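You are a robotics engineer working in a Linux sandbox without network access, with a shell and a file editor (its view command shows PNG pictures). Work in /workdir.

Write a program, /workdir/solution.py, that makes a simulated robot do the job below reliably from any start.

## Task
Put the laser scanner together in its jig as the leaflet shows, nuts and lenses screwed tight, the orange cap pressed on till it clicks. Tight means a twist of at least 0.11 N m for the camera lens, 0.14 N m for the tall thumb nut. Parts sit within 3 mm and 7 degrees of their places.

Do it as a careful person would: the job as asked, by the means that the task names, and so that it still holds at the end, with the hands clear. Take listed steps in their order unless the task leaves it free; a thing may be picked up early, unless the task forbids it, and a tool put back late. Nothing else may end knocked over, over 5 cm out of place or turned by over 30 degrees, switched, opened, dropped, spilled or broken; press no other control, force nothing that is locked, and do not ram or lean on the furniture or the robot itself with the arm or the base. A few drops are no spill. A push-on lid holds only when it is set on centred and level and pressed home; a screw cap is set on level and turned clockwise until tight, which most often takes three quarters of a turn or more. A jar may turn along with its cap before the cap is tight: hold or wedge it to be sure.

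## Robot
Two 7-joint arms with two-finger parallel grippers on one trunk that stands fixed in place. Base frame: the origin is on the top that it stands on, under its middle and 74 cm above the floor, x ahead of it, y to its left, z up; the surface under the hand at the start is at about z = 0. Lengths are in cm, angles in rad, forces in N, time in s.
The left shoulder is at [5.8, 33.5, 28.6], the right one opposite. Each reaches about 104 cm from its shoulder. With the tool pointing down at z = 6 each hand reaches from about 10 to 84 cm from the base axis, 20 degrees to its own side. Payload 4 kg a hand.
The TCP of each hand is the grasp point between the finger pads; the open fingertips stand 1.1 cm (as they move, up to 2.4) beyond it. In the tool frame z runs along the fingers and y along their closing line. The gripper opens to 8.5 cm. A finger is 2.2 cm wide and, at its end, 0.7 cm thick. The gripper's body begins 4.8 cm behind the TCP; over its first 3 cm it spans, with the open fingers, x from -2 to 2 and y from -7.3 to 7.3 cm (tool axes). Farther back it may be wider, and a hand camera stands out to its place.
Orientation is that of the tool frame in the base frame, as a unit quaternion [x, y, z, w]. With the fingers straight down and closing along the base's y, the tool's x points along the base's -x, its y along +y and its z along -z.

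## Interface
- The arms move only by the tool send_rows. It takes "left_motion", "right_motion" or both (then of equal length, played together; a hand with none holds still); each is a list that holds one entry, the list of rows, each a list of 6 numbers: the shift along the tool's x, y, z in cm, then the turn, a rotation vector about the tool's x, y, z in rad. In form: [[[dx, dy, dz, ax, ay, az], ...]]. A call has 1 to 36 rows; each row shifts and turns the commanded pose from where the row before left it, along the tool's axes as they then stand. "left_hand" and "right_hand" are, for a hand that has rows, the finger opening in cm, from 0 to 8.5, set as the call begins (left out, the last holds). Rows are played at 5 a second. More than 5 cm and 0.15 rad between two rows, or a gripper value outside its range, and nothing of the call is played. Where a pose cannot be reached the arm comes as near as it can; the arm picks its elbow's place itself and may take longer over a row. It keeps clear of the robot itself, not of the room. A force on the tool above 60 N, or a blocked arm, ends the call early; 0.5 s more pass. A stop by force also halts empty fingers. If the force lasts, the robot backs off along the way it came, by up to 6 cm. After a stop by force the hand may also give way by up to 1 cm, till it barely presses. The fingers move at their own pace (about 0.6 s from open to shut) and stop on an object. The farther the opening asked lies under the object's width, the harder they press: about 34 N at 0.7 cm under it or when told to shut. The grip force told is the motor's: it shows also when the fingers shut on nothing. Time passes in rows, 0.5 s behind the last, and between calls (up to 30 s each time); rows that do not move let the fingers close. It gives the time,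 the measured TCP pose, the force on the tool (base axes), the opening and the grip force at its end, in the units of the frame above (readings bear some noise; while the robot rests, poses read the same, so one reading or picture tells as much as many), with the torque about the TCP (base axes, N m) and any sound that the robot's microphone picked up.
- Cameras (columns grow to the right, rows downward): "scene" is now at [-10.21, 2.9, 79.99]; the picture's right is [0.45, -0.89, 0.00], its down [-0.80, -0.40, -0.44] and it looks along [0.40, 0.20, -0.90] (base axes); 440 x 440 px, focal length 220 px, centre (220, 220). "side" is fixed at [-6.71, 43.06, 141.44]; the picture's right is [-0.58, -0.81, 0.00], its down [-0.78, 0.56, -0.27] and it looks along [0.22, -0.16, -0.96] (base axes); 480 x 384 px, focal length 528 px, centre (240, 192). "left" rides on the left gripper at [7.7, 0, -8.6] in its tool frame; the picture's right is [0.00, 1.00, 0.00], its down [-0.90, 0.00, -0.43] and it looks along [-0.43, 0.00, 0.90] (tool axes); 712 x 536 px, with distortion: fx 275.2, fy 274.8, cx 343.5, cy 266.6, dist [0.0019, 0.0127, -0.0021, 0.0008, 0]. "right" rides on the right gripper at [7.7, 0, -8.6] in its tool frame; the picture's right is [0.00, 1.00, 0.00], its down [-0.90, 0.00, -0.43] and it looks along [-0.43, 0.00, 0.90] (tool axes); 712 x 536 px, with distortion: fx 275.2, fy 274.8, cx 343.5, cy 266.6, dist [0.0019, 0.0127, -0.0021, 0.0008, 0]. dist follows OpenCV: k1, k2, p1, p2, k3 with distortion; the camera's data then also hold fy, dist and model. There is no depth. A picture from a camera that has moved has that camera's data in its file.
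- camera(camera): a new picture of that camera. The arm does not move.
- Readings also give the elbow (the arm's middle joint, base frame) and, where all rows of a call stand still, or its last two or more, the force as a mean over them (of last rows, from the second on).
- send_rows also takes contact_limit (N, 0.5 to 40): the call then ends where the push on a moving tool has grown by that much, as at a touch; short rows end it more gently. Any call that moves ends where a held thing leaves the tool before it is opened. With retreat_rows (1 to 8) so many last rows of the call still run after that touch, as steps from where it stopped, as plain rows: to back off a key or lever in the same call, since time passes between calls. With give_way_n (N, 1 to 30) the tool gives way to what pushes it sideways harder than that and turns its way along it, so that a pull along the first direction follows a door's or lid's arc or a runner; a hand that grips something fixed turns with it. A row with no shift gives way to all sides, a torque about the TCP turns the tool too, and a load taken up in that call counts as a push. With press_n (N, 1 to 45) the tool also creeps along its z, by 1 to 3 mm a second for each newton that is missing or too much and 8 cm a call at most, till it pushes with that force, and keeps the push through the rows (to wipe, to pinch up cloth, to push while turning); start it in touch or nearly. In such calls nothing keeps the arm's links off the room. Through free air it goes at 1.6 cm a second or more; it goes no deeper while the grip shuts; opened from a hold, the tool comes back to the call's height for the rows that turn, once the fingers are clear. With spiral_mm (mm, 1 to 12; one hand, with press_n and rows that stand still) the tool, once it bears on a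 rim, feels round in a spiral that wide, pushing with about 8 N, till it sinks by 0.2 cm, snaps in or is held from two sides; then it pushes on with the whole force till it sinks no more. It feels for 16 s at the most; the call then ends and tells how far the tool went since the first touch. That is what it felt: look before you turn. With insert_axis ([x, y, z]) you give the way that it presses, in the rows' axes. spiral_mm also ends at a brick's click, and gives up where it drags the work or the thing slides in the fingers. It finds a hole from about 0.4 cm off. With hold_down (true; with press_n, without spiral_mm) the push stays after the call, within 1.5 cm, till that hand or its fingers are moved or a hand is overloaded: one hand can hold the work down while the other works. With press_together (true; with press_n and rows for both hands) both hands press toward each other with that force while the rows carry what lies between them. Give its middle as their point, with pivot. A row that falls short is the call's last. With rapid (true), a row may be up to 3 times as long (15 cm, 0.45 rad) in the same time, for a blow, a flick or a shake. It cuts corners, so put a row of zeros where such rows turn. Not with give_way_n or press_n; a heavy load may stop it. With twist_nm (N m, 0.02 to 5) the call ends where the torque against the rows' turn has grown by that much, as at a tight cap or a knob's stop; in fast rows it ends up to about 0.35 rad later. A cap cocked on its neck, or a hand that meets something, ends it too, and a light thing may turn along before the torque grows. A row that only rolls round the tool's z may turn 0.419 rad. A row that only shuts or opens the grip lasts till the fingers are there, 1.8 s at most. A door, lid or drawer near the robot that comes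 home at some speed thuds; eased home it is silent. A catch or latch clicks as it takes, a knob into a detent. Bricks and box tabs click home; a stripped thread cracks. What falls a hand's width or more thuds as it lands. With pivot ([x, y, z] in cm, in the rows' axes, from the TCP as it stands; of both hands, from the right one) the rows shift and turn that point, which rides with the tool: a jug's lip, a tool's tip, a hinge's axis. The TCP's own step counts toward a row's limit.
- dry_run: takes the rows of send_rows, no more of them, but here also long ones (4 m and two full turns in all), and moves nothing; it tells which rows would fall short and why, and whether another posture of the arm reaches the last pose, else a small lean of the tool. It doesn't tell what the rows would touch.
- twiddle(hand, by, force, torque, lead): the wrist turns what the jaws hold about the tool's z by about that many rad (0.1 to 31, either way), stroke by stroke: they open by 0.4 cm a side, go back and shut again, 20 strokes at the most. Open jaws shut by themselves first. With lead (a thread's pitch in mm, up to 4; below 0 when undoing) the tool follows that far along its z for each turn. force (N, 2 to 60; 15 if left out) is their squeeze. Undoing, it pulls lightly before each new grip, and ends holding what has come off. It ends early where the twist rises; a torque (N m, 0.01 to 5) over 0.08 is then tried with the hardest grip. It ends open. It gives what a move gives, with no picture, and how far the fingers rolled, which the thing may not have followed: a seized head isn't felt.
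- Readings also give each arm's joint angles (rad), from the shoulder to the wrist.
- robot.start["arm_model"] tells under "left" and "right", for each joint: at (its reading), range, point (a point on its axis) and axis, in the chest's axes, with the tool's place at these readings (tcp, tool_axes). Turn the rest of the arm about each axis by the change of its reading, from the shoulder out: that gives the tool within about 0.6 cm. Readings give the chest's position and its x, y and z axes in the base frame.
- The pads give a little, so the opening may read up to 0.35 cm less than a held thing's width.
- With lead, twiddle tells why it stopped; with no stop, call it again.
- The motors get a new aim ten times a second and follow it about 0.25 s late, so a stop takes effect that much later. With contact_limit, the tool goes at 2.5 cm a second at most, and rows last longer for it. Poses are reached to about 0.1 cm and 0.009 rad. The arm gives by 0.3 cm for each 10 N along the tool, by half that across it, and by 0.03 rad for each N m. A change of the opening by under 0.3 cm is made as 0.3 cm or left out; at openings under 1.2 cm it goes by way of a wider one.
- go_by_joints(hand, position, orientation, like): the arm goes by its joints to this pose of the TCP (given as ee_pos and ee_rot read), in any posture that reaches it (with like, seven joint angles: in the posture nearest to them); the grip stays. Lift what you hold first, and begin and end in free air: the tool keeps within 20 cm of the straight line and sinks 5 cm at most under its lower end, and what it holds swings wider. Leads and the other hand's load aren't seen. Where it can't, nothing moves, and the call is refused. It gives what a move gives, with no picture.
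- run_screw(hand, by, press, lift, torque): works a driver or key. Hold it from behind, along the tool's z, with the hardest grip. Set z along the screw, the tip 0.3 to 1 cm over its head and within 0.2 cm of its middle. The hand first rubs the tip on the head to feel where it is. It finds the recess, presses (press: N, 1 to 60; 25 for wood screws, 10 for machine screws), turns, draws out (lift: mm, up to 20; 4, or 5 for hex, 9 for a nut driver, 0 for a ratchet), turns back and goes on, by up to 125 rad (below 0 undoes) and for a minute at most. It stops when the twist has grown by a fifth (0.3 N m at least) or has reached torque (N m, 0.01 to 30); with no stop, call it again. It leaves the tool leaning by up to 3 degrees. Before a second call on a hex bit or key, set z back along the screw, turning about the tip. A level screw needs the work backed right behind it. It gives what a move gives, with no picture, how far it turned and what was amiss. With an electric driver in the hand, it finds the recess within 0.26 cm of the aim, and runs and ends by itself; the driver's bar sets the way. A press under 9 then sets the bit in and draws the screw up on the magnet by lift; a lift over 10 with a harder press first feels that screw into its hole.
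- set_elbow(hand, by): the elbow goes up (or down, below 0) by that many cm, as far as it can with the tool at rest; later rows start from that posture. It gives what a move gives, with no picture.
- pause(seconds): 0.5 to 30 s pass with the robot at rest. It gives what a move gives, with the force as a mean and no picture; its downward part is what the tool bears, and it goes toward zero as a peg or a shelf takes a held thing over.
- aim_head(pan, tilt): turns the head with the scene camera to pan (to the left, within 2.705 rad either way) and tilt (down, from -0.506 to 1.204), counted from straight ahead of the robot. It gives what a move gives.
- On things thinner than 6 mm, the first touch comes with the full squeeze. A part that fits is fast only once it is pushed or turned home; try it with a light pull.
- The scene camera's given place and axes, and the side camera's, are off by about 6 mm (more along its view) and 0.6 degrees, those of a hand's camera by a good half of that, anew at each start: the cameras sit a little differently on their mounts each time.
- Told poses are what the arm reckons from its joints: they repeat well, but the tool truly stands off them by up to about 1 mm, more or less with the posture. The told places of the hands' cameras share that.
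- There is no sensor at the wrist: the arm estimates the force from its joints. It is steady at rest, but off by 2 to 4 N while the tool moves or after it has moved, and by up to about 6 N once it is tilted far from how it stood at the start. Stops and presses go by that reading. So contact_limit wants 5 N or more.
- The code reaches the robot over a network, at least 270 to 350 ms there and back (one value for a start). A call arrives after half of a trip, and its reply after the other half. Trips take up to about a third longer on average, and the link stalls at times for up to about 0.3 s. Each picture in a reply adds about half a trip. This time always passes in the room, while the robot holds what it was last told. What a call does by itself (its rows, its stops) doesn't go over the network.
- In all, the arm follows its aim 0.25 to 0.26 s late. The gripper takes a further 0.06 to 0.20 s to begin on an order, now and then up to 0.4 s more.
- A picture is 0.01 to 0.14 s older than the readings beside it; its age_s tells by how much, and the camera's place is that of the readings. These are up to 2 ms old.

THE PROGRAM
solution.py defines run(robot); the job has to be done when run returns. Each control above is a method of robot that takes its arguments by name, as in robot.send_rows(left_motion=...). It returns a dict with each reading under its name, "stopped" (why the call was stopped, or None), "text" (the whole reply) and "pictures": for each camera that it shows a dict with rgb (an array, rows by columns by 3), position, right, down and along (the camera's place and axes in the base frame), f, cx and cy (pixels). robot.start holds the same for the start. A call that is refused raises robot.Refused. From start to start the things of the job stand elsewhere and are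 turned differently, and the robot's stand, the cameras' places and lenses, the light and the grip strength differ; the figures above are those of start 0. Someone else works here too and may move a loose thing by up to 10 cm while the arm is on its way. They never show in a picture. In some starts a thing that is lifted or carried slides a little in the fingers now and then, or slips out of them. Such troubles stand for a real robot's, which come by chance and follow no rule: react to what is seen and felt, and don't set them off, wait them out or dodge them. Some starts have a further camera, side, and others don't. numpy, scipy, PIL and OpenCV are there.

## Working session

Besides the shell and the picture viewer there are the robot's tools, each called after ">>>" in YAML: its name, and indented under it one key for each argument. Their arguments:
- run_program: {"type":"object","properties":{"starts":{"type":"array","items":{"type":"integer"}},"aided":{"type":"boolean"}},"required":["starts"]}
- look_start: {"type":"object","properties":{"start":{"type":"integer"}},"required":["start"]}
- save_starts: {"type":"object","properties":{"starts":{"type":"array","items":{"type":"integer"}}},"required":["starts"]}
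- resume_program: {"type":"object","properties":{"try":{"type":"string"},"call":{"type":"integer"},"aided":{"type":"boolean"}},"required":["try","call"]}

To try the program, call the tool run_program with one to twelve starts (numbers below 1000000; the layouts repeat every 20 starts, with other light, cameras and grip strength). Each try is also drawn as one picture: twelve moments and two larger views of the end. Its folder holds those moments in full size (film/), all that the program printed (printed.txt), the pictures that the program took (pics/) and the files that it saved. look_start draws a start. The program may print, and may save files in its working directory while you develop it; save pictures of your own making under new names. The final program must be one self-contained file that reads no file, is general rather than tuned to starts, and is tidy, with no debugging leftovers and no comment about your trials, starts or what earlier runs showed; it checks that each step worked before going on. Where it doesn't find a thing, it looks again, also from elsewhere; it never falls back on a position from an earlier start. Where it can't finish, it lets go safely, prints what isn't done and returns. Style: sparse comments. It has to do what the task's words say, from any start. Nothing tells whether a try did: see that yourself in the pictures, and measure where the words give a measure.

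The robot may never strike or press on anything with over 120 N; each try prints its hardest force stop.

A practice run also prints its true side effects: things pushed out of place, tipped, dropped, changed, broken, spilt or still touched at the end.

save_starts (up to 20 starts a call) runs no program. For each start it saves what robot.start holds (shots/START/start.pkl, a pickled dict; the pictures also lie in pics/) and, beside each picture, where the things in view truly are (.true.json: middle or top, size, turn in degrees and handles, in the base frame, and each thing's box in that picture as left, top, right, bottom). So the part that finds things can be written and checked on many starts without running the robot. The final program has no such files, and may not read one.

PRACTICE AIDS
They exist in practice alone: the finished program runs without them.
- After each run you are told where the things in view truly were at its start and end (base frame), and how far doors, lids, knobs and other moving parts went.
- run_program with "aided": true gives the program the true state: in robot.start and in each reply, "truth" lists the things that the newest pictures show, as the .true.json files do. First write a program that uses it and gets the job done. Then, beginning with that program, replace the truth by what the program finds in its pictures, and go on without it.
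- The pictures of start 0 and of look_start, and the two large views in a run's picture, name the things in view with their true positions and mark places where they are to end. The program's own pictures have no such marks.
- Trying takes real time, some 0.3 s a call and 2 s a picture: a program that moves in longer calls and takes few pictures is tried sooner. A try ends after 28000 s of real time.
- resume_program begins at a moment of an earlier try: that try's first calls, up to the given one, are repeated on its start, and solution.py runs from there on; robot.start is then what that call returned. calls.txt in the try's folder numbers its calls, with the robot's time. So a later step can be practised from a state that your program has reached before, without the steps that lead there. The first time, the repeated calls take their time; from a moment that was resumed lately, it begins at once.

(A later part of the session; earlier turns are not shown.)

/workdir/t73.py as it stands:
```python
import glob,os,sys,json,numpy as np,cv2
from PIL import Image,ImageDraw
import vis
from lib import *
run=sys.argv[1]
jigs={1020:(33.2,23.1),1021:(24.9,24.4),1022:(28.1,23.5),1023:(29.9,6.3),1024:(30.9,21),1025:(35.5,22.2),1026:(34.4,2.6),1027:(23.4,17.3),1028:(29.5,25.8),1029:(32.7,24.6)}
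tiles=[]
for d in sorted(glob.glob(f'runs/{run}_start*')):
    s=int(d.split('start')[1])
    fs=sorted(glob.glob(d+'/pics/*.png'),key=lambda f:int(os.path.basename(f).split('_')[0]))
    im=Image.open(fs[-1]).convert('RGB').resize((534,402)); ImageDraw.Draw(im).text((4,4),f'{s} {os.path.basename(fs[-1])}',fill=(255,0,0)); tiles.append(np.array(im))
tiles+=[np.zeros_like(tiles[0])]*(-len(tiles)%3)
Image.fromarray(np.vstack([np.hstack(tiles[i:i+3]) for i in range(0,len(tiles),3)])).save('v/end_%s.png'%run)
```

>>> run_program:
  starts: [1030,1031,1032,1033,1034,1035,1036,1037,1038,1039]
  aided: false

```text
start 1030: the program ran to its end; ended at 2014 s after 731 calls; force stops 0; side effects: none; picture: runs/026_start1030/film.png
truly, at the start (base frame, cm): assembly jig middle [28.4, 8.9, 1.2], turned -5.0 degrees; back shell middle [42.7, 37.4, 4.0], turned 82.0 degrees; flat battery middle [16.0, 34.8, 0.5], turned 91.0 degrees; circuit card middle [21.4, 23.5, 2.1], turned -90.0 degrees; front cover middle [31.6, 36.8, 1.9], turned 90.0 degrees; laser module middle [16.1, -18.5, 0.9], turned 91.0 degrees; camera module middle [14.7, -26.6, 1.5], turned 90.0 degrees; lamp ring middle [33.1, -15.2, 1.3], turned -13.0 degrees; camera module middle [26.6, -16.0, 2.9], turned -45.0 degrees; lamp ring middle [25.9, -26.1, 1.3], turned 128.0 degrees; camera lens middle [43.8, -20.6, 2.5], turned 104.0 degrees; tall thumb nut middle [43.6, -15.6, 2.0], turned -171.0 degrees; camera lens middle [47.4, -27.4, 1.4], turned 92.0 degrees; tall thumb nut middle [38.7, -23.4, 2.0], turned 27.0 degrees; laser window cap middle [26.7, -39.6, 1.2], turned -65.0 degrees; laser scanner leaflet middle [57.2, 2.7, 13.3], turned -90.0 degrees
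truly, at the end (base frame, cm): assembly jig middle [28.4, 8.9, 1.2], turned -5.0 degrees; back shell middle [27.7, 9.0, 4.0], turned -5.0 degrees; flat battery middle [28.2, 7.1, 3.2], turned 175.0 degrees; circuit card middle [28.5, 10.8, 3.2], turned 175.0 degrees; front cover middle [28.4, 8.9, 4.0], turned -5.0 degrees; laser module middle [28.4, 8.9, 4.0], turned -75.0 degrees; camera module middle [35.6, 8.3, 4.0], turned 176.0 degrees; lamp ring middle [21.2, 9.5, 5.6], turned -7.0 degrees; camera module middle [21.2, 9.5, 4.0], turned -94.0 degrees; lamp ring middle [35.6, 8.2, 5.6], turned -171.0 degrees; camera lens middle [35.6, 8.3, 7.1], turned 74.0 degrees; tall thumb nut middle [31.5, 8.6, 6.2], turned 108.0 degrees; camera lens middle [21.2, 9.5, 7.1], turned 9.0 degrees; tall thumb nut middle [25.3, 9.2, 6.2], turned 98.0 degrees; laser window cap middle [28.4, 8.9, 5.9], turned 16.0 degrees; casing parts board middle [31.4, 29.0, 0.8], turned -90.0 degrees

start 1031: the program ran to its end; ended at 1832 s after 655 calls; force stops 0; side effects: none; picture: runs/026_start1031/film.png
truly, at the start (base frame, cm): assembly jig middle [27.8, 4.0, 1.2], turned -10.0 degrees; back shell middle [41.3, 32.9, 3.9], turned 94.0 degrees; flat battery middle [18.5, 40.6, 2.1], turned -153.0 degrees; circuit card middle [20.7, 23.9, 2.1], turned -89.0 degrees; front cover middle [26.6, 26.9, 1.9], turned 96.0 degrees; laser module middle [24.6, -12.8, 0.9], turned -175.0 degrees; camera module middle [43.1, -14.0, 2.6], turned -49.0 degrees; lamp ring middle [42.5, -39.0, 1.2], turned -113.0 degrees; camera module middle [34.2, -34.5, 2.9], turned 135.0 degrees; lamp ring middle [41.1, -21.8, 1.3], turned 75.0 degrees; camera lens middle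 [20.1, -24.3, 2.5], turned -101.0 degrees; tall thumb nut middle [39.9, -32.5, 2.0], turned 170.0 degrees; camera lens middle [28.1, -22.2, 2.5], turned -108.0 degrees; tall thumb nut middle [28.5, -31.6, 2.0], turned 121.0 degrees; laser window cap middle [28.4, -41.9, 0.7], turned 18.0 degrees; laser scanner leaflet middle [57.6, 1.7, 13.3], turned -89.0 degrees
truly, at the end (base frame, cm): assembly jig middle [27.8, 4.0, 1.2], turned -10.0 degrees; back shell middle [27.1, 4.1, 4.0], turned -10.0 degrees; flat battery middle [27.5, 2.2, 3.2], turned 170.0 degrees; circuit card middle [28.2, 5.8, 3.2], turned 170.0 degrees; front cover middle [27.9, 4.0, 4.0], turned -10.0 degrees; laser module middle [27.9, 4.0, 4.0], turned -175.0 degrees; camera module middle [34.9, 2.7, 4.0], turned -100.0 degrees; lamp ring middle [20.8, 5.3, 5.6], turned 8.0 degrees; camera module middle [20.7, 5.3, 4.0], turned 81.0 degrees; lamp ring middle [34.9, 2.7, 5.6], turned 58.0 degrees; camera lens middle [20.7, 5.3, 7.1], turned 175.0 degrees; tall thumb nut middle [24.8, 4.6, 6.2], turned -150.0 degrees; camera lens middle [34.9, 2.7, 7.1], turned -70.0 degrees; tall thumb nut middle [30.9, 3.4, 6.2], turned 61.0 degrees; laser window cap middle [27.9, 4.0, 5.9], turned -163.0 degrees; casing parts board middle [30.6, 29.6, 0.8], turned -89.0 degrees

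start 1032: the program ran to its end; ended at 2103 s after 746 calls; force stops 0; side effects: none; picture: runs/026_start1032/film.png
truly, at the start (base frame, cm): assembly jig middle [29.4, 27.0, 1.2], turned 35.0 degrees; back shell middle [44.4, 60.2, 3.5], turned -89.0 degrees; flat battery middle [17.1, 64.2, 0.5], turned -91.0 degrees; circuit card middle [21.7, 48.3, 2.1], turned -89.0 degrees; front cover middle [30.6, 54.0, 1.9], turned -89.0 degrees; laser module middle [21.0, 12.1, 0.9], turned -1.0 degrees; camera module middle [36.4, -2.0, 2.9], turned 114.0 degrees; lamp ring middle [33.7, 7.9, 1.3], turned -48.0 degrees; camera module middle [27.7, 5.1, 2.9], turned -13.0 degrees; lamp ring middle [28.8, -13.7, 1.3], turned -180.0 degrees; camera lens middle [13.8, -11.0, 1.4], turned -92.0 degrees; tall thumb nut middle [28.9, -6.8, 2.0], turned -13.0 degrees; camera lens middle [40.4, -11.0, 2.5], turned -177.0 degrees; tall thumb nut middle [41.1, 14.4, 1.1], turned -70.0 degrees; laser window cap middle [19.9, -4.3, 1.5], turned 178.0 degrees; casing parts board middle [31.6, 54.0, 0.8], turned -89.0 degrees
truly, at the end (base frame, cm): assembly jig middle [29.4, 27.0, 1.2], turned 35.0 degrees; back shell middle [28.8, 26.6, 4.0], turned 35.0 degrees; flat battery middle [30.5, 25.5, 3.2], turned 35.0 degrees; circuit card middle [28.3, 28.6, 3.2], turned -145.0 degrees; front cover middle [29.4, 27.1, 4.0], turned -145.0 degrees; laser module middle [29.4, 27.0, 4.0], turned 153.0 degrees; camera module middle [23.5, 22.9, 4.0], turned 126.0 degrees; lamp ring middle [35.3, 31.1, 5.6], turned 9.0 degrees; camera module middle [35.3, 31.1, 4.0], turned 35.0 degrees; lamp ring middle [23.5, 23.0, 5.6], turned -175.0 degrees; camera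 lens middle [23.5, 22.9, 7.1], turned 89.0 degrees; tall thumb nut middle [26.9, 25.2, 6.2], turned 9.0 degrees; camera lens middle [35.3, 31.1, 7.1], turned -129.0 degrees; tall thumb nut middle [32.0, 28.8, 6.2], turned -93.0 degrees; laser window cap middle [29.4, 27.0, 5.9], turned -167.0 degrees; casing parts board middle [31.6, 54.0, 0.8], turned -89.0 degrees

start 1033: the program ran to its end; ended at 2028 s after 700 calls; force stops 0; side effects: none; picture: runs/026_start1033/film.png
truly, at the start (base frame, cm): assembly jig middle [26.5, 2.1, 1.2], turned 174.0 degrees; back shell middle [34.2, 33.7, 4.1], turned -93.0 degrees; flat battery middle [25.0, 27.2, 2.1], turned 53.0 degrees; circuit card middle [15.4, 29.0, 2.1], turned -93.0 degrees; front cover middle [23.5, 43.9, 1.9], turned -78.0 degrees; laser module middle [32.5, -30.2, 2.9], turned 129.0 degrees; camera module middle [37.4, -17.9, 2.9], turned -76.0 degrees; lamp ring middle [38.6, -26.8, 1.3], turned 55.0 degrees; camera module middle [15.2, -23.0, 2.9], turned -10.0 degrees; lamp ring middle [22.6, -20.8, 1.3], turned 140.0 degrees; camera lens middle [29.7, -16.4, 2.5], turned -175.0 degrees; tall thumb nut middle [26.8, -9.0, 1.2], turned 113.0 degrees; camera lens middle [23.3, -27.0, 2.5], turned 161.0 degrees; tall thumb nut middle [8.5, -12.2, 1.2], turned -144.0 degrees; laser window cap middle [35.6, -12.5, 1.5], turned -6.0 degrees; laser scanner leaflet middle [52.7, 5.9, 13.3], turned -88.0 degrees
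truly, at the end (base frame, cm): assembly jig middle [26.5, 2.1, 1.2], turned 174.0 degrees; back shell middle [27.2, 2.0, 4.0], turned 174.0 degrees; flat battery middle [26.8, 4.0, 3.2], turned -6.0 degrees; circuit card middle [26.4, 0.3, 3.2], turned -6.0 degrees; front cover middle [26.6, 2.1, 4.0], turned 174.0 degrees; laser module middle [26.6, 2.1, 4.0], turned 144.0 degrees; camera module middle [33.7, 1.4, 4.0], turned 85.0 degrees; lamp ring middle [33.7, 1.4, 5.6], turned 87.0 degrees; camera module middle [19.3, 2.8, 4.0], turned -5.0 degrees; lamp ring middle [19.4, 2.8, 5.6], turned -171.0 degrees; camera lens middle [33.7, 1.4, 7.1], turned 179.0 degrees; tall thumb nut middle [29.6, 1.8, 6.2], turned 84.0 degrees; camera lens middle [19.3, 2.8, 7.1], turned 147.0 degrees; tall thumb nut middle [23.4, 2.4, 6.2], turned -149.0 degrees; laser window cap middle [26.6, 2.1, 5.9], turned 7.0 degrees; casing parts board middle [25.7, 34.0, 0.8], turned -93.0 degrees
Setback: the jig can't be made out.

start 1034: the program ran to its end; ended at 1884 s after 683 calls; force stops 0; side effects: none; picture: runs/026_start1034/film.png
truly, at the start (base frame, cm): assembly jig middle [31.1, 10.8, 1.2], turned -165.0 degrees; back shell middle [44.0, 35.2, 4.1], turned -90.0 degrees; flat battery middle [22.7, 43.6, 2.1], turned -114.0 degrees; circuit card middle [25.5, 29.5, 2.1], turned -90.0 degrees; front cover middle [32.0, 45.3, 1.9], turned 107.0 degrees; laser module middle [46.1, -16.5, 2.9], turned 178.0 degrees; camera module middle [41.1, -35.6, 2.4], turned 74.0 degrees; lamp ring middle [39.5, -9.7, 1.3], turned 174.0 degrees; camera module middle [33.4, -20.5, 2.9], turned -65.0 degrees; lamp ring middle [36.3, -30.0, 1.3],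 turned 26.0 degrees; camera lens middle [51.1, -27.6, 1.4], turned -99.0 degrees; tall thumb nut middle [23.4, -25.7, 2.0], turned -90.0 degrees; camera lens middle [22.9, -31.2, 2.5], turned -167.0 degrees; tall thumb nut middle [47.2, -4.2, 1.2], turned -24.0 degrees; laser window cap middle [29.6, -25.4, 1.5], turned 102.0 degrees; laser scanner leaflet middle [62.3, 11.6, 13.3], turned -92.0 degrees
truly, at the end (base frame, cm): assembly jig middle [31.1, 10.8, 1.2], turned -165.0 degrees; back shell middle [31.8, 11.0, 4.0], turned -165.0 degrees; flat battery middle [30.7, 12.6, 3.2], turned -166.0 degrees; circuit card middle [31.6, 9.0, 3.2], turned -165.0 degrees; front cover middle [31.1, 10.8, 4.0], turned 15.0 degrees; laser module middle [31.1, 10.8, 4.0], turned -176.0 degrees; camera module middle [38.1, 12.6, 4.0], turned -164.0 degrees; lamp ring middle [24.1, 9.0, 5.6], turned -133.0 degrees; camera module middle [24.2, 9.0, 4.0], turned 15.0 degrees; lamp ring middle [38.1, 12.6, 5.6], turned 83.0 degrees; camera lens middle [38.1, 12.6, 7.1], turned -22.0 degrees; tall thumb nut middle [34.1, 11.6, 6.2], turned -101.0 degrees; camera lens middle [24.2, 9.0, 7.1], turned 177.0 degrees; tall thumb nut middle [28.1, 10.0, 6.2], turned -34.0 degrees; laser window cap middle [31.1, 10.8, 5.9], turned 94.0 degrees; casing parts board middle [35.5, 35.0, 0.8], turned -90.0 degrees

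start 1035: the program ran to its end; ended at 1839 s after 705 calls; force stops 0; side effects: none; picture: runs/026_start1035/film.png
truly, at the start (base frame, cm): assembly jig middle [35.6, 19.1, 1.2], turned 31.0 degrees; back shell middle [47.9, 53.3, 4.0], turned 54.0 degrees; flat battery middle [29.2, 55.7, 2.1], turned 69.0 degrees; circuit card middle [24.5, 43.0, 2.1], turned -96.0 degrees; front cover middle [34.0, 47.4, 1.9], turned -96.0 degrees; laser module middle [52.4, -16.1, 0.9], turned 90.0 degrees; camera module middle [42.2, -16.3, 2.9], turned -114.0 degrees; lamp ring middle [35.7, -2.8, 1.3], turned -131.0 degrees; camera module middle [33.4, -17.6, 2.9], turned -94.0 degrees; lamp ring middle [22.9, -20.2, 1.1], turned -161.0 degrees; camera lens middle [24.7, -0.6, 2.5], turned -44.0 degrees; tall thumb nut middle [30.7, -23.5, 2.0], turned -89.0 degrees; camera lens middle [27.4, -10.0, 2.5], turned -88.0 degrees; tall thumb nut middle [53.4, -19.7, 1.1], turned 89.0 degrees; laser window cap middle [46.4, -24.9, 1.1], turned -105.0 degrees; optics parts board middle [36.4, -12.0, 1.0], turned -90.0 degrees
truly, at the end (base frame, cm): assembly jig middle [35.6, 19.1, 1.2], turned 31.0 degrees; back shell middle [35.0, 18.8, 4.0], turned 31.0 degrees; flat battery middle [36.6, 17.5, 3.2], turned 31.0 degrees; front cover middle [35.6, 19.1, 4.0], turned -149.0 degrees; laser module middle [35.6, 19.1, 4.0], turned 23.0 degrees; camera module middle [29.4, 15.4, 4.0], turned -58.0 degrees; lamp ring middle [41.8, 22.8, 5.6], turned -60.0 degrees; camera module middle [41.8, 22.8, 4.0], turned -59.0 degrees; lamp ring middle [29.4, 15.4, 5.6], turned 36.0 degrees; camera lens middle [41.8, 22.8, 7.1], turned -35.0 degrees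; tall thumb nut middle [33.0, 17.5, 6.2], turned -21.0 degrees; camera lens middle [29.4, 15.4, 7.1], turned -48.0 degrees; tall thumb nut middle [38.3, 20.7, 6.2], turned 116.0 degrees; laser window cap middle [35.6, 19.1, 5.9], turned 32.0 degrees; casing parts board middle [35.0, 47.3, 0.8], turned -96.0 degrees

start 1036: the program ran to its end; ended at 1846 s after 663 calls; force stops 0; side effects: none; picture: runs/026_start1036/film.png
truly, at the start (base frame, cm): assembly jig middle [31.9, 12.3, 1.2], turned -37.0 degrees; back shell middle [43.5, 48.5, 3.6], turned -71.0 degrees; flat battery middle [15.2, 45.9, 0.5], turned -64.0 degrees; circuit card middle [21.1, 33.5, 2.1], turned -89.0 degrees; front cover middle [30.0, 39.1, 1.9], turned -89.0 degrees; laser module middle [23.8, -29.2, 2.9], turned 157.0 degrees; camera module middle [19.3, -28.5, 2.9], turned -9.0 degrees; lamp ring middle [17.9, -22.4, 1.2], turned -165.0 degrees; camera module middle [40.7, -6.2, 2.9], turned 128.0 degrees; lamp ring middle [30.5, -22.5, 1.3], turned -101.0 degrees; camera lens middle [26.1, -10.8, 2.5], turned 140.0 degrees; tall thumb nut middle [32.2, -4.2, 1.2], turned -170.0 degrees; camera lens middle [36.3, -16.5, 2.5], turned -50.0 degrees; tall thumb nut middle [23.5, -21.1, 2.0], turned 117.0 degrees; laser window cap middle [16.9, -9.0, 1.0], turned 75.0 degrees; laser scanner leaflet middle [57.7, 10.8, 13.3], turned -90.0 degrees
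truly, at the end (base frame, cm): assembly jig middle [31.9, 12.3, 1.2], turned -37.0 degrees; back shell middle [31.3, 12.7, 4.0], turned -37.0 degrees; flat battery middle [30.8, 10.8, 3.2], turned -37.0 degrees; circuit card middle [33.0, 13.8, 3.2], turned -37.0 degrees; front cover middle [32.0, 12.3, 4.0], turned 143.0 degrees; laser module middle [31.9, 12.4, 4.0], turned -160.0 degrees; camera module middle [26.2, 16.6, 4.0], turned -37.0 degrees; lamp ring middle [26.2, 16.7, 5.6], turned 129.0 degrees; camera module middle [37.7, 8.0, 4.0], turned 144.0 degrees; lamp ring middle [37.7, 8.0, 5.6], turned -93.0 degrees; camera lens middle [37.7, 8.0, 7.1], turned 120.0 degrees; tall thumb nut middle [34.4, 10.4, 6.2], turned 140.0 degrees; camera lens middle [26.2, 16.6, 7.1], turned -1.0 degrees; tall thumb nut middle [29.4, 14.2, 6.2], turned 120.0 degrees; laser window cap middle [31.9, 12.4, 5.9], turned 70.0 degrees; casing parts board middle [31.0, 39.1, 0.8], turned -89.0 degrees

start 1037: the program ran to its end; ended at 1769 s after 609 calls; force stops 0; side effects: none; picture: runs/026_start1037/film.png
truly, at the start (base frame, cm): assembly jig middle [27.2, 6.2, 1.2], turned -148.0 degrees; back shell middle [43.1, 33.5, 4.1], turned -91.0 degrees; flat battery middle [24.8, 39.8, 2.1], turned -91.0 degrees; circuit card middle [24.5, 28.3, 2.1], turned -91.0 degrees; front cover middle [33.6, 33.5, 1.9], turned -91.0 degrees; laser module middle [23.9, -27.3, 2.9], turned 151.0 degrees; camera module middle [35.8, -25.1, 2.9], turned 166.0 degrees; lamp ring middle [36.0, -12.7, 1.3], turned 159.0 degrees; camera module middle [32.4, -31.4, 2.9], turned -162.0 degrees; lamp ring middle [43.2, -30.8, 1.3], turned 50.0 degrees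; camera lens middle [29.7, -11.9, 2.5], turned -88.0 degrees; tall thumb nut middle [25.6, -10.7, 2.0], turned -178.0 degrees; camera lens middle [53.7, -21.7, 1.4], turned -91.0 degrees; tall thumb nut middle [46.0, -10.2, 2.0], turned 139.0 degrees; laser window cap middle [25.7, -19.1, 1.5], turned 122.0 degrees; laser scanner leaflet middle [63.5, 7.7, 13.3], turned -90.0 degrees
truly, at the end (base frame, cm): assembly jig middle [27.2, 6.2, 1.2], turned -148.0 degrees; back shell middle [27.8, 6.6, 4.0], turned -148.0 degrees; flat battery middle [26.3, 7.8, 3.2], turned -148.0 degrees; circuit card middle [28.2, 4.7, 3.2], turned -148.0 degrees; front cover middle [27.2, 6.2, 4.0], turned 32.0 degrees; laser module middle [27.2, 6.2, 4.0], turned -169.0 degrees; camera module middle [33.3, 10.1, 4.0], turned -57.0 degrees; lamp ring middle [21.1, 2.4, 5.6], turned 62.0 degrees; camera module middle [21.1, 2.4, 4.0], turned 123.0 degrees; lamp ring middle [33.3, 10.0, 5.6], turned 105.0 degrees; camera lens middle [21.1, 2.4, 7.1], turned -62.0 degrees; tall thumb nut middle [29.8, 7.9, 6.2], turned 100.0 degrees; camera lens middle [33.3, 10.1, 7.1], turned -101.0 degrees; tall thumb nut middle [24.6, 4.6, 6.2], turned 72.0 degrees; laser window cap middle [27.2, 6.2, 5.9], turned -157.0 degrees; casing parts board middle [34.6, 33.5, 0.8], turned -91.0 degrees

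start 1038: the program ran to its end; ended at 1695 s after 585 calls; force stops 0; side effects: none; picture: runs/026_start1038/film.png
truly, at the start (base frame, cm): assembly jig middle [36.1, 9.0, 1.2], turned -5.0 degrees; back shell middle [43.3, 40.4, 4.1], turned -83.0 degrees; flat battery middle [24.2, 43.8, 2.1], turned -83.0 degrees; circuit card middle [25.8, 32.4, 2.1], turned -83.0 degrees; front cover middle [30.5, 44.1, 1.9], turned -85.0 degrees; laser module middle [26.4, -12.3, 2.9], turned -135.0 degrees; camera module middle [41.6, -30.3, 2.9], turned 13.0 degrees; lamp ring middle [37.5, -20.7, 1.3], turned -113.0 degrees; camera module middle [26.1, -24.9, 2.9], turned 167.0 degrees; lamp ring middle [34.5, -29.7, 1.3], turned -30.0 degrees; camera lens middle [24.4, -17.7, 2.5], turned 137.0 degrees; tall thumb nut middle [46.9, -29.1, 2.0], turned -88.0 degrees; camera lens middle [23.8, -31.3, 2.5], turned 113.0 degrees; tall thumb nut middle [43.3, -9.4, 1.2], turned -137.0 degrees; laser window cap middle [37.7, -10.7, 1.1], turned -1.0 degrees; optics parts board middle [36.1, -23.4, 1.0], turned -90.0 degrees
truly, at the end (base frame, cm): assembly jig middle [36.1, 9.0, 1.2], turned -5.0 degrees; back shell middle [35.4, 9.0, 4.0], turned -5.0 degrees; flat battery middle [35.9, 7.1, 3.2], turned 175.0 degrees; circuit card middle [36.3, 10.8, 3.2], turned 175.0 degrees; front cover middle [36.1, 9.0, 4.0], turned 175.0 degrees; laser module middle [36.1, 9.0, 4.0], turned -135.0 degrees; camera module middle [28.9, 9.6, 4.0], turned -3.0 degrees; lamp ring middle [43.3, 8.3, 5.6], turned -124.0 degrees; camera module middle [43.3, 8.4, 4.0], turned 175.0 degrees; lamp ring middle [28.9, 9.6, 5.6], turned -54.0 degrees;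 camera lens middle [28.9, 9.6, 7.1], turned -172.0 degrees; tall thumb nut middle [39.2, 8.7, 6.2], turned -49.0 degrees; camera lens middle [43.3, 8.4, 7.1], turned 154.0 degrees; tall thumb nut middle [33.0, 9.2, 6.2], turned -147.0 degrees; laser window cap middle [36.1, 9.0, 5.9], turned -64.0 degrees; casing parts board middle [34.9, 39.1, 0.8], turned -83.0 degrees

start 1039: the program ran to its end; ended at 1704 s after 597 calls; force stops 0; side effects: none; picture: runs/026_start1039/film.png
truly, at the start (base frame, cm): assembly jig middle [29.1, -1.0, 1.2], turned -170.0 degrees; back shell middle [44.8, 36.8, 4.1], turned -90.0 degrees; flat battery middle [24.4, 46.4, 2.1], turned 48.0 degrees; circuit card middle [26.4, 31.1, 2.1], turned -90.0 degrees; front cover middle [35.3, 36.6, 1.9], turned -90.0 degrees; laser module middle [30.9, -29.0, 2.9], turned -138.0 degrees; camera module middle [50.7, -19.3, 2.6], turned 125.0 degrees; lamp ring middle [34.2, -13.2, 1.3], turned 128.0 degrees; camera module middle [45.5, -13.7, 2.9], turned -76.0 degrees; lamp ring middle [24.5, -30.4, 1.3], turned -13.0 degrees; camera lens middle [32.2, -23.8, 2.5], turned -36.0 degrees; tall thumb nut middle [17.9, -21.4, 1.1], turned 10.0 degrees; camera lens middle [29.8, -33.6, 2.5], turned 89.0 degrees; tall thumb nut middle [40.9, -18.8, 2.0], turned 148.0 degrees; laser window cap middle [44.3, -25.9, 1.5], turned 77.0 degrees; laser scanner leaflet middle [63.0, 5.6, 13.3], turned -89.0 degrees
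truly, at the end (base frame, cm): assembly jig middle [29.1, -1.0, 1.2], turned -170.0 degrees; back shell middle [29.8, -0.9, 4.0], turned -170.0 degrees; flat battery middle [28.8, 0.8, 3.2], turned 10.0 degrees; circuit card middle [29.4, -2.8, 3.2], turned -171.0 degrees; front cover middle [29.2, -1.0, 4.0], turned -171.0 degrees; laser module middle [29.1, -1.0, 4.0], turned -86.0 degrees; camera module middle [36.2, 0.2, 4.0], turned -79.0 degrees; lamp ring middle [22.1, -2.1, 5.6], turned 164.0 degrees; camera module middle [22.0, -2.2, 4.0], turned -80.0 degrees; lamp ring middle [36.3, 0.2, 5.6], turned -41.0 degrees; camera lens middle [22.0, -2.2, 7.1], turned -38.0 degrees; tall thumb nut middle [26.0, -1.5, 6.2], turned 50.0 degrees; camera lens middle [36.2, 0.2, 7.1], turned -178.0 degrees; tall thumb nut middle [32.1, -0.5, 6.2], turned 106.0 degrees; laser window cap middle [29.1, -1.0, 5.9], turned 70.0 degrees; casing parts board middle [36.3, 36.6, 0.8], turned -90.0 degrees
```

```bash
cd /workdir
python t73.py 026; python t74.py 026 "{1030:(28.4,8.9,-5),1031:(27.8,4,-10),1032:(29.4,27,35),1033:(26.5,2.1,174),1034:(31.1,10.8,-165),1035:(35.6,19.1,31),1036:(31.9,12.3,-37),1037:(27.2,6.2,-148),1038:(36.1,9,-5),1039:(29.1,-1,-170)}" >/dev/null
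cat > t75.py <<'E'
import numpy as np
# jig; shell; battery; card; cover; laser; cameras; rings; lenses; nuts; cap  (x, y[, yaw]) as reported at the end
D={
1030:[(28.4,8.9,-5),(27.7,9.0,-5),(28.2,7.1,175),(28.5,10.8,175),(28.4,8.9,-5),(28.4,8.9),(35.6,8.3,176),(21.2,9.5,-94),(21.2,9.5),(35.6,8.2),(35.6,8.3),(21.2,9.5),(31.5,8.6),(25.3,9.2),(28.4,8.9)],
1031:[(27.8,4.0,-10),(27.1,4.1,-10),(27.5,2.2,170),(28.2,5.8,170),(27.9,4.0,-10),(27.9,4.0),(34.9,2.7,-100),(20.7,5.3,81),(20.8,5.3),(34.9,2.7),(20.7,5.3),(34.9,2.7),(24.8,4.6),(30.9,3.4),(27.9,4.0)],
1032:[(29.4,27.0,35),(28.8,26.6,35),(30.5,25.5,35),(28.3,28.6,-145),(29.4,27.1,-145),(29.4,27.0),(23.5,22.9,126),(35.3,31.1,35),(35.3,31.1),(23.5,23.0),(23.5,22.9),(35.3,31.1),(26.9,25.2),(32.0,28.8),(29.4,27.0)],
1033:[(26.5,2.1,174),(27.2,2.0,174),(26.8,4.0,-6),(26.4,0.3,-6),(26.6,2.1,174),(26.6,2.1),(33.7,1.4,85),(19.3,2.8,-5),(33.7,1.4),(19.4,2.8),(33.7,1.4),(19.3,2.8),(29.6,1.8),(23.4,2.4),(26.6,2.1)],
1034:[(31.1,10.8,-165),(31.8,11.0,-165),(30.7,12.6,-166),(31.6,9.0,-165),(31.1,10.8,15),(31.1,10.8),(38.1,12.6,-164),(24.2,9.0,15),(24.1,9.0),(38.1,12.6),(38.1,12.6),(24.2,9.0),(34.1,11.6),(28.1,10.0),(31.1,10.8)],
1035:[(35.6,19.1,31),(35.0,18.8,31),(36.6,17.5,31),None,(35.6,19.1,-149),(35.6,19.1),(29.4,15.4,-58),(41.8,22.8,-59),(41.8,22.8),(29.4,15.4),(41.8,22.8),(29.4,15.4),(33.0,17.5),(38.3,20.7),(35.6,19.1)],
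1036:[(31.9,12.3,-37),(31.3,12.7,-37),(30.8,10.8,-37),(33.0,13.8,-37),(32.0,12.3,143),(31.9,12.4),(26.2,16.6,-37),(37.7,8.0,144),(26.2,16.7),(37.7,8.0),(37.7,8.0),(26.2,16.6),(34.4,10.4),(29.4,14.2),(31.9,12.4)],
1037:[(27.2,6.2,-148),(27.8,6.6,-148),(26.3,7.8,-148),(28.2,4.7,-148),(27.2,6.2,32),(27.2,6.2),(33.3,10.1,-57),(21.1,2.4,123),(21.1,2.4),(33.3,10.0),(21.1,2.4),(33.3,10.1),(29.8,7.9),(24.6,4.6),(27.2,6.2)],
1038:[(36.1,9.0,-5),(35.4,9.0,-5),(35.9,7.1,175),(36.3,10.8,175),(36.1,9.0,175),(36.1,9.0),(28.9,9.6,-3),(43.3,8.4,175),(43.3,8.3),(28.9,9.6),(28.9,9.6),(43.3,8.4),(39.2,8.7),(33.0,9.2),(36.1,9.0)],
1039:[(29.1,-1.0,-170),(29.8,-0.9,-170),(28.8,0.8,10),(29.4,-2.8,-171),(29.2,-1.0,-171),(29.1,-1.0),(36.2,0.2,-79),(22.0,-2.2,-80),(22.1,-2.1),(36.3,0.2),(22.0,-2.2),(36.2,0.2),(26.0,-1.5),(32.1,-0.5),(29.1,-1.0)]}
S=[(-0.7,0,360),(0,-1.88,180),(0,1.84,180),(0,0,180),(0,0,0)]+[(7.2,0,90)]*2+[(7.2,0,0)]*4+[(3.1,0,0)]*2+[(0,0,0)]
for s,(J,*P) in D.items():
    a=np.radians(J[2]); R=np.array([[np.cos(a),np.sin(a)],[-np.sin(a),np.cos(a)]]); d=[];t=[]
    for p,(x,y,m) in zip(P,S):
        if p is None: continue
        l=R@(np.array(p[:2])-J[:2]); l[0]=abs(l[0]) if x>0 else l[0]
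        d.append(np.hypot(l[0]-x,l[1]-y))
        if m: t.append(abs((p[2]-J[2]+m/2)%m-m/2))
    print(s,f'worst {10*max(d):.1f} mm {max(t):.0f} deg')
E
python t75.py; md5sum solution.py final_v025.py runs/026_start1030/solution.py runs/025_start1020/solution.py
```

```text
1030 worst 0.9 mm 1 deg
1031 worst 1.0 mm 1 deg
1032 worst 1.3 mm 1 deg
1033 worst 1.1 mm 1 deg
1034 worst 0.9 mm 1 deg
1035 worst 0.6 mm 1 deg
1036 worst 1.0 mm 1 deg
1037 worst 1.0 mm 1 deg
1038 worst 0.8 mm 2 deg
1039 worst 1.8 mm 1 deg
f91adb743e5380ff6ba604e675c5db63  solution.py
f91adb743e5380ff6ba604e675c5db63  final_v025.py
f91adb743e5380ff6ba604e675c5db63  runs/026_start1030/solution.py
f91adb743e5380ff6ba604e675c5db63  runs/025_start1020/solution.py
```

View /workdir/v/open_026.png

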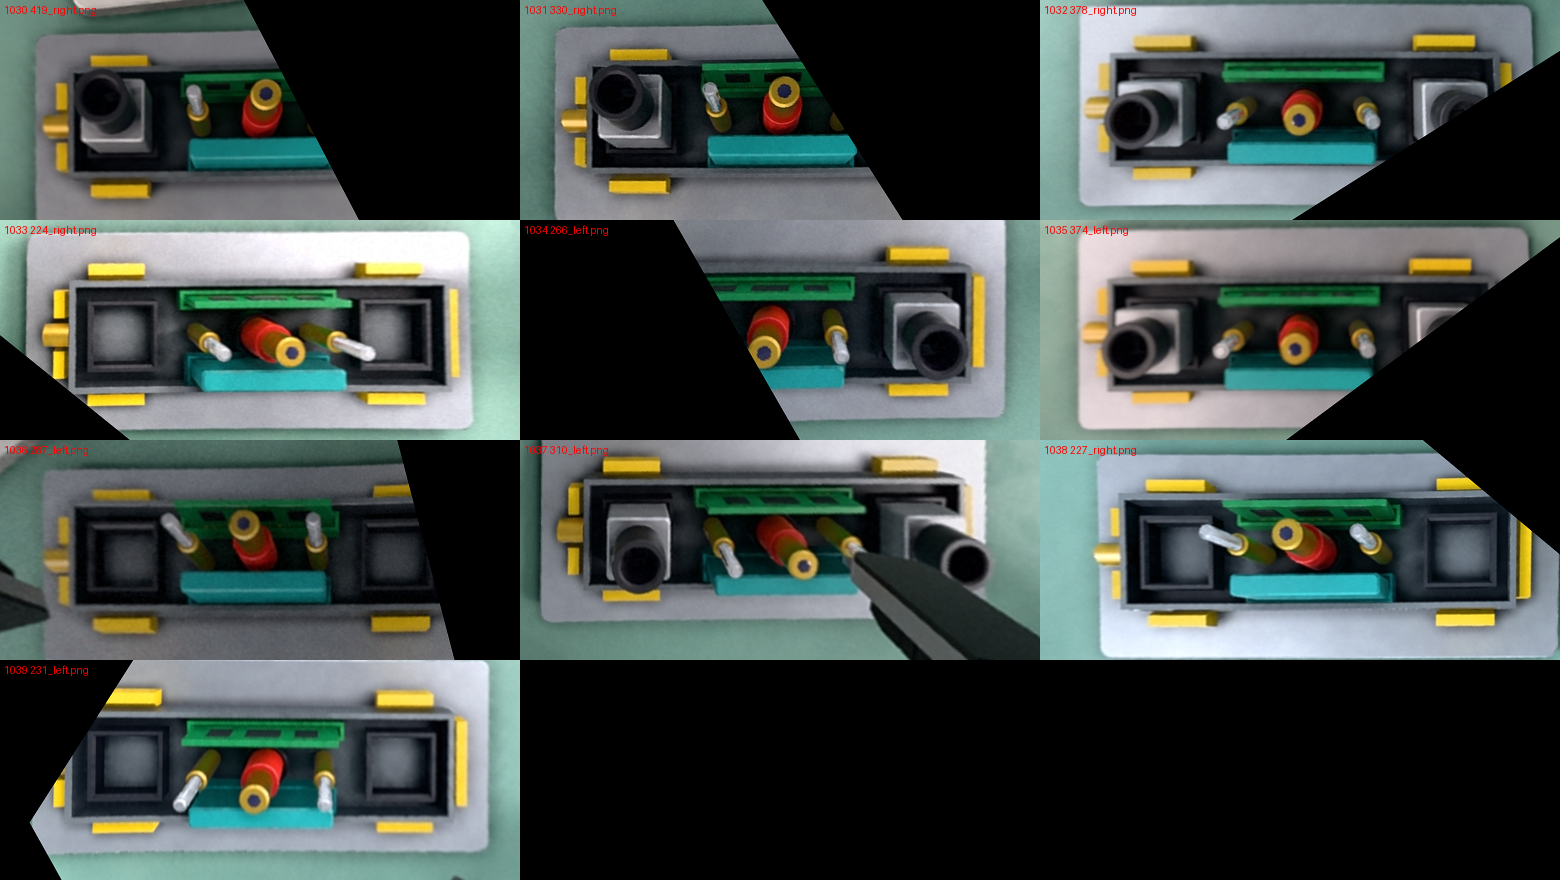

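View /workdir/v/rings_026.png

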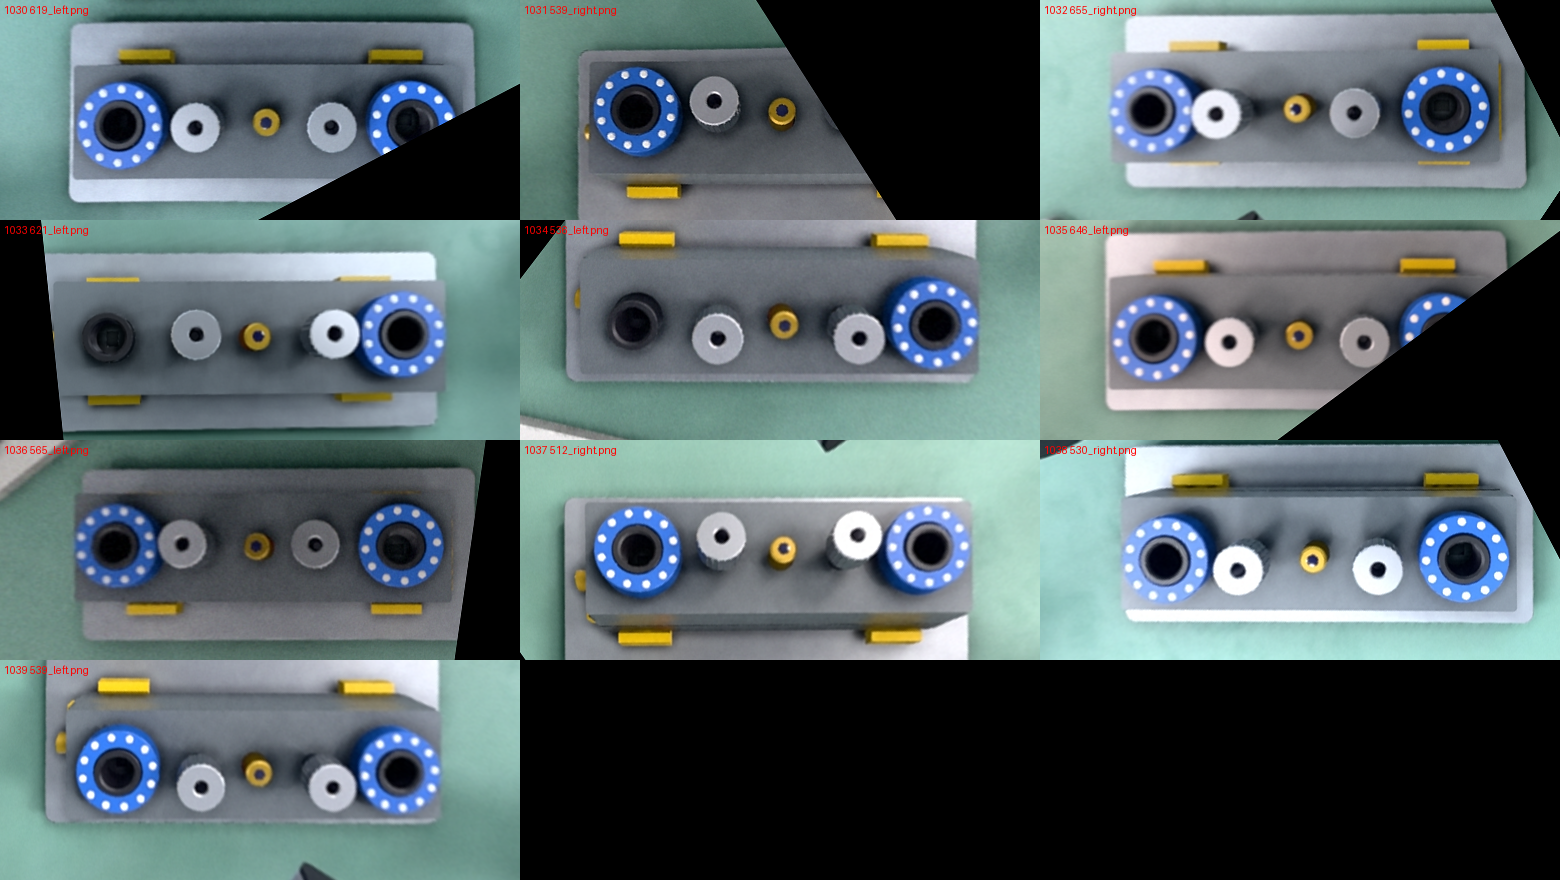

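View /workdir/v/end_026.png

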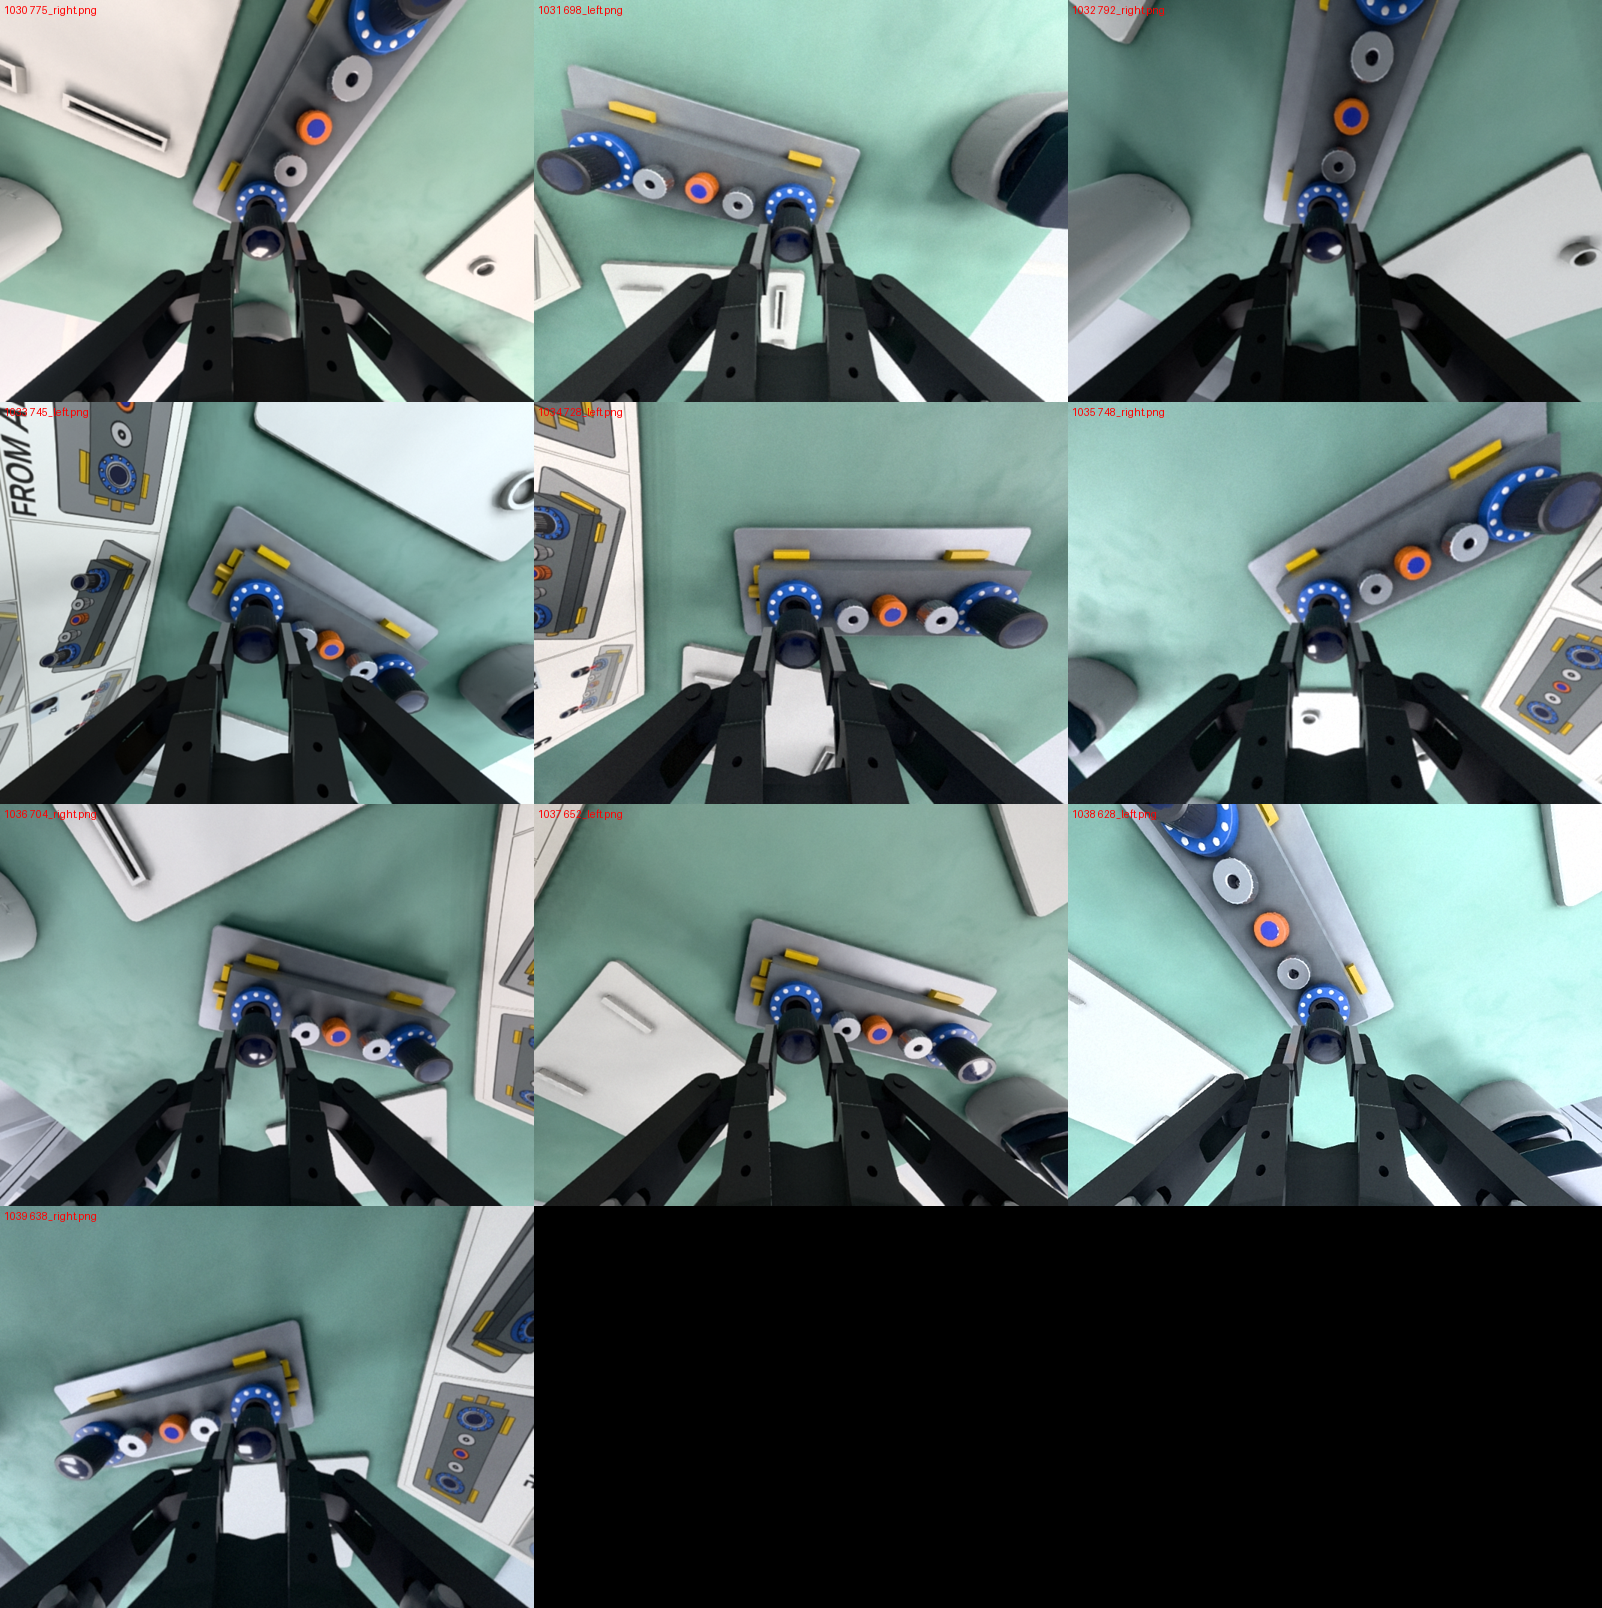

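```bash
cd /workdir && cat runs/025_start*/printed.txt runs/026_start*/printed.txt | sed 's/the [a-z]* slipped/X slipped/; s/missed the [a-z]*/missed X/' | sort | uniq -c; grep -l slipped runs/02[56]_start*/printed.txt; grep -n "^import\|^from\|#" solution.py | cut -c1-150; grep -c "truth\|open(\|pickle" solution.py
```

```text
     11 Setback: X slipped out.
      1 Setback: the battery is no longer there.
      4 Setback: the fingers missed X.
      1 Setback: the jig can't be made out.
runs/025_start1021/printed.txt
runs/025_start1024/printed.txt
runs/025_start1026/printed.txt
runs/025_start1028/printed.txt
2:import contextlib
3:import copy
4:import functools
5:from collections import namedtuple
7:import cv2
8:import numpy as np
9:from scipy.sparse.csgraph import dijkstra
10:from scipy.spatial.transform import Rotation
34:# ---------------------------------------------------------------- geometry
131:# ---------------------------------------------------------------- arms
206:# ---------------------------------------------------------------- shapes
348:# ---------------------------------------------------------------- the things
354:# Red and blue less green in percent, the slant of their scatter, its length and width; log brightness, its scatter.
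366:# The same on upright faces, which take their light from the mat.
507:# ---------------------------------------------------------------- pictures
685:# ---------------------------------------------------------------- finding things
926:# ---------------------------------------------------------------- the room
991:# ---------------------------------------------------------------- moving the arms
1111:# ---------------------------------------------------------------- planning
1113:SHUNNED = 30  # the cost of a last resort
1182:# Thread length and pitch, the torque to ask for, and how high over the part's foot the fingers sweep clear.
1449:# ---------------------------------------------------------------- the job
1451:# In the leaflet's order. Places are in the shell's frame from its underside; entry is how far a part goes in.
1483:    # ---- getting about
1511:    # ---- looking
1708:    # ---- handling
1870:    # ---- the steps
0
```

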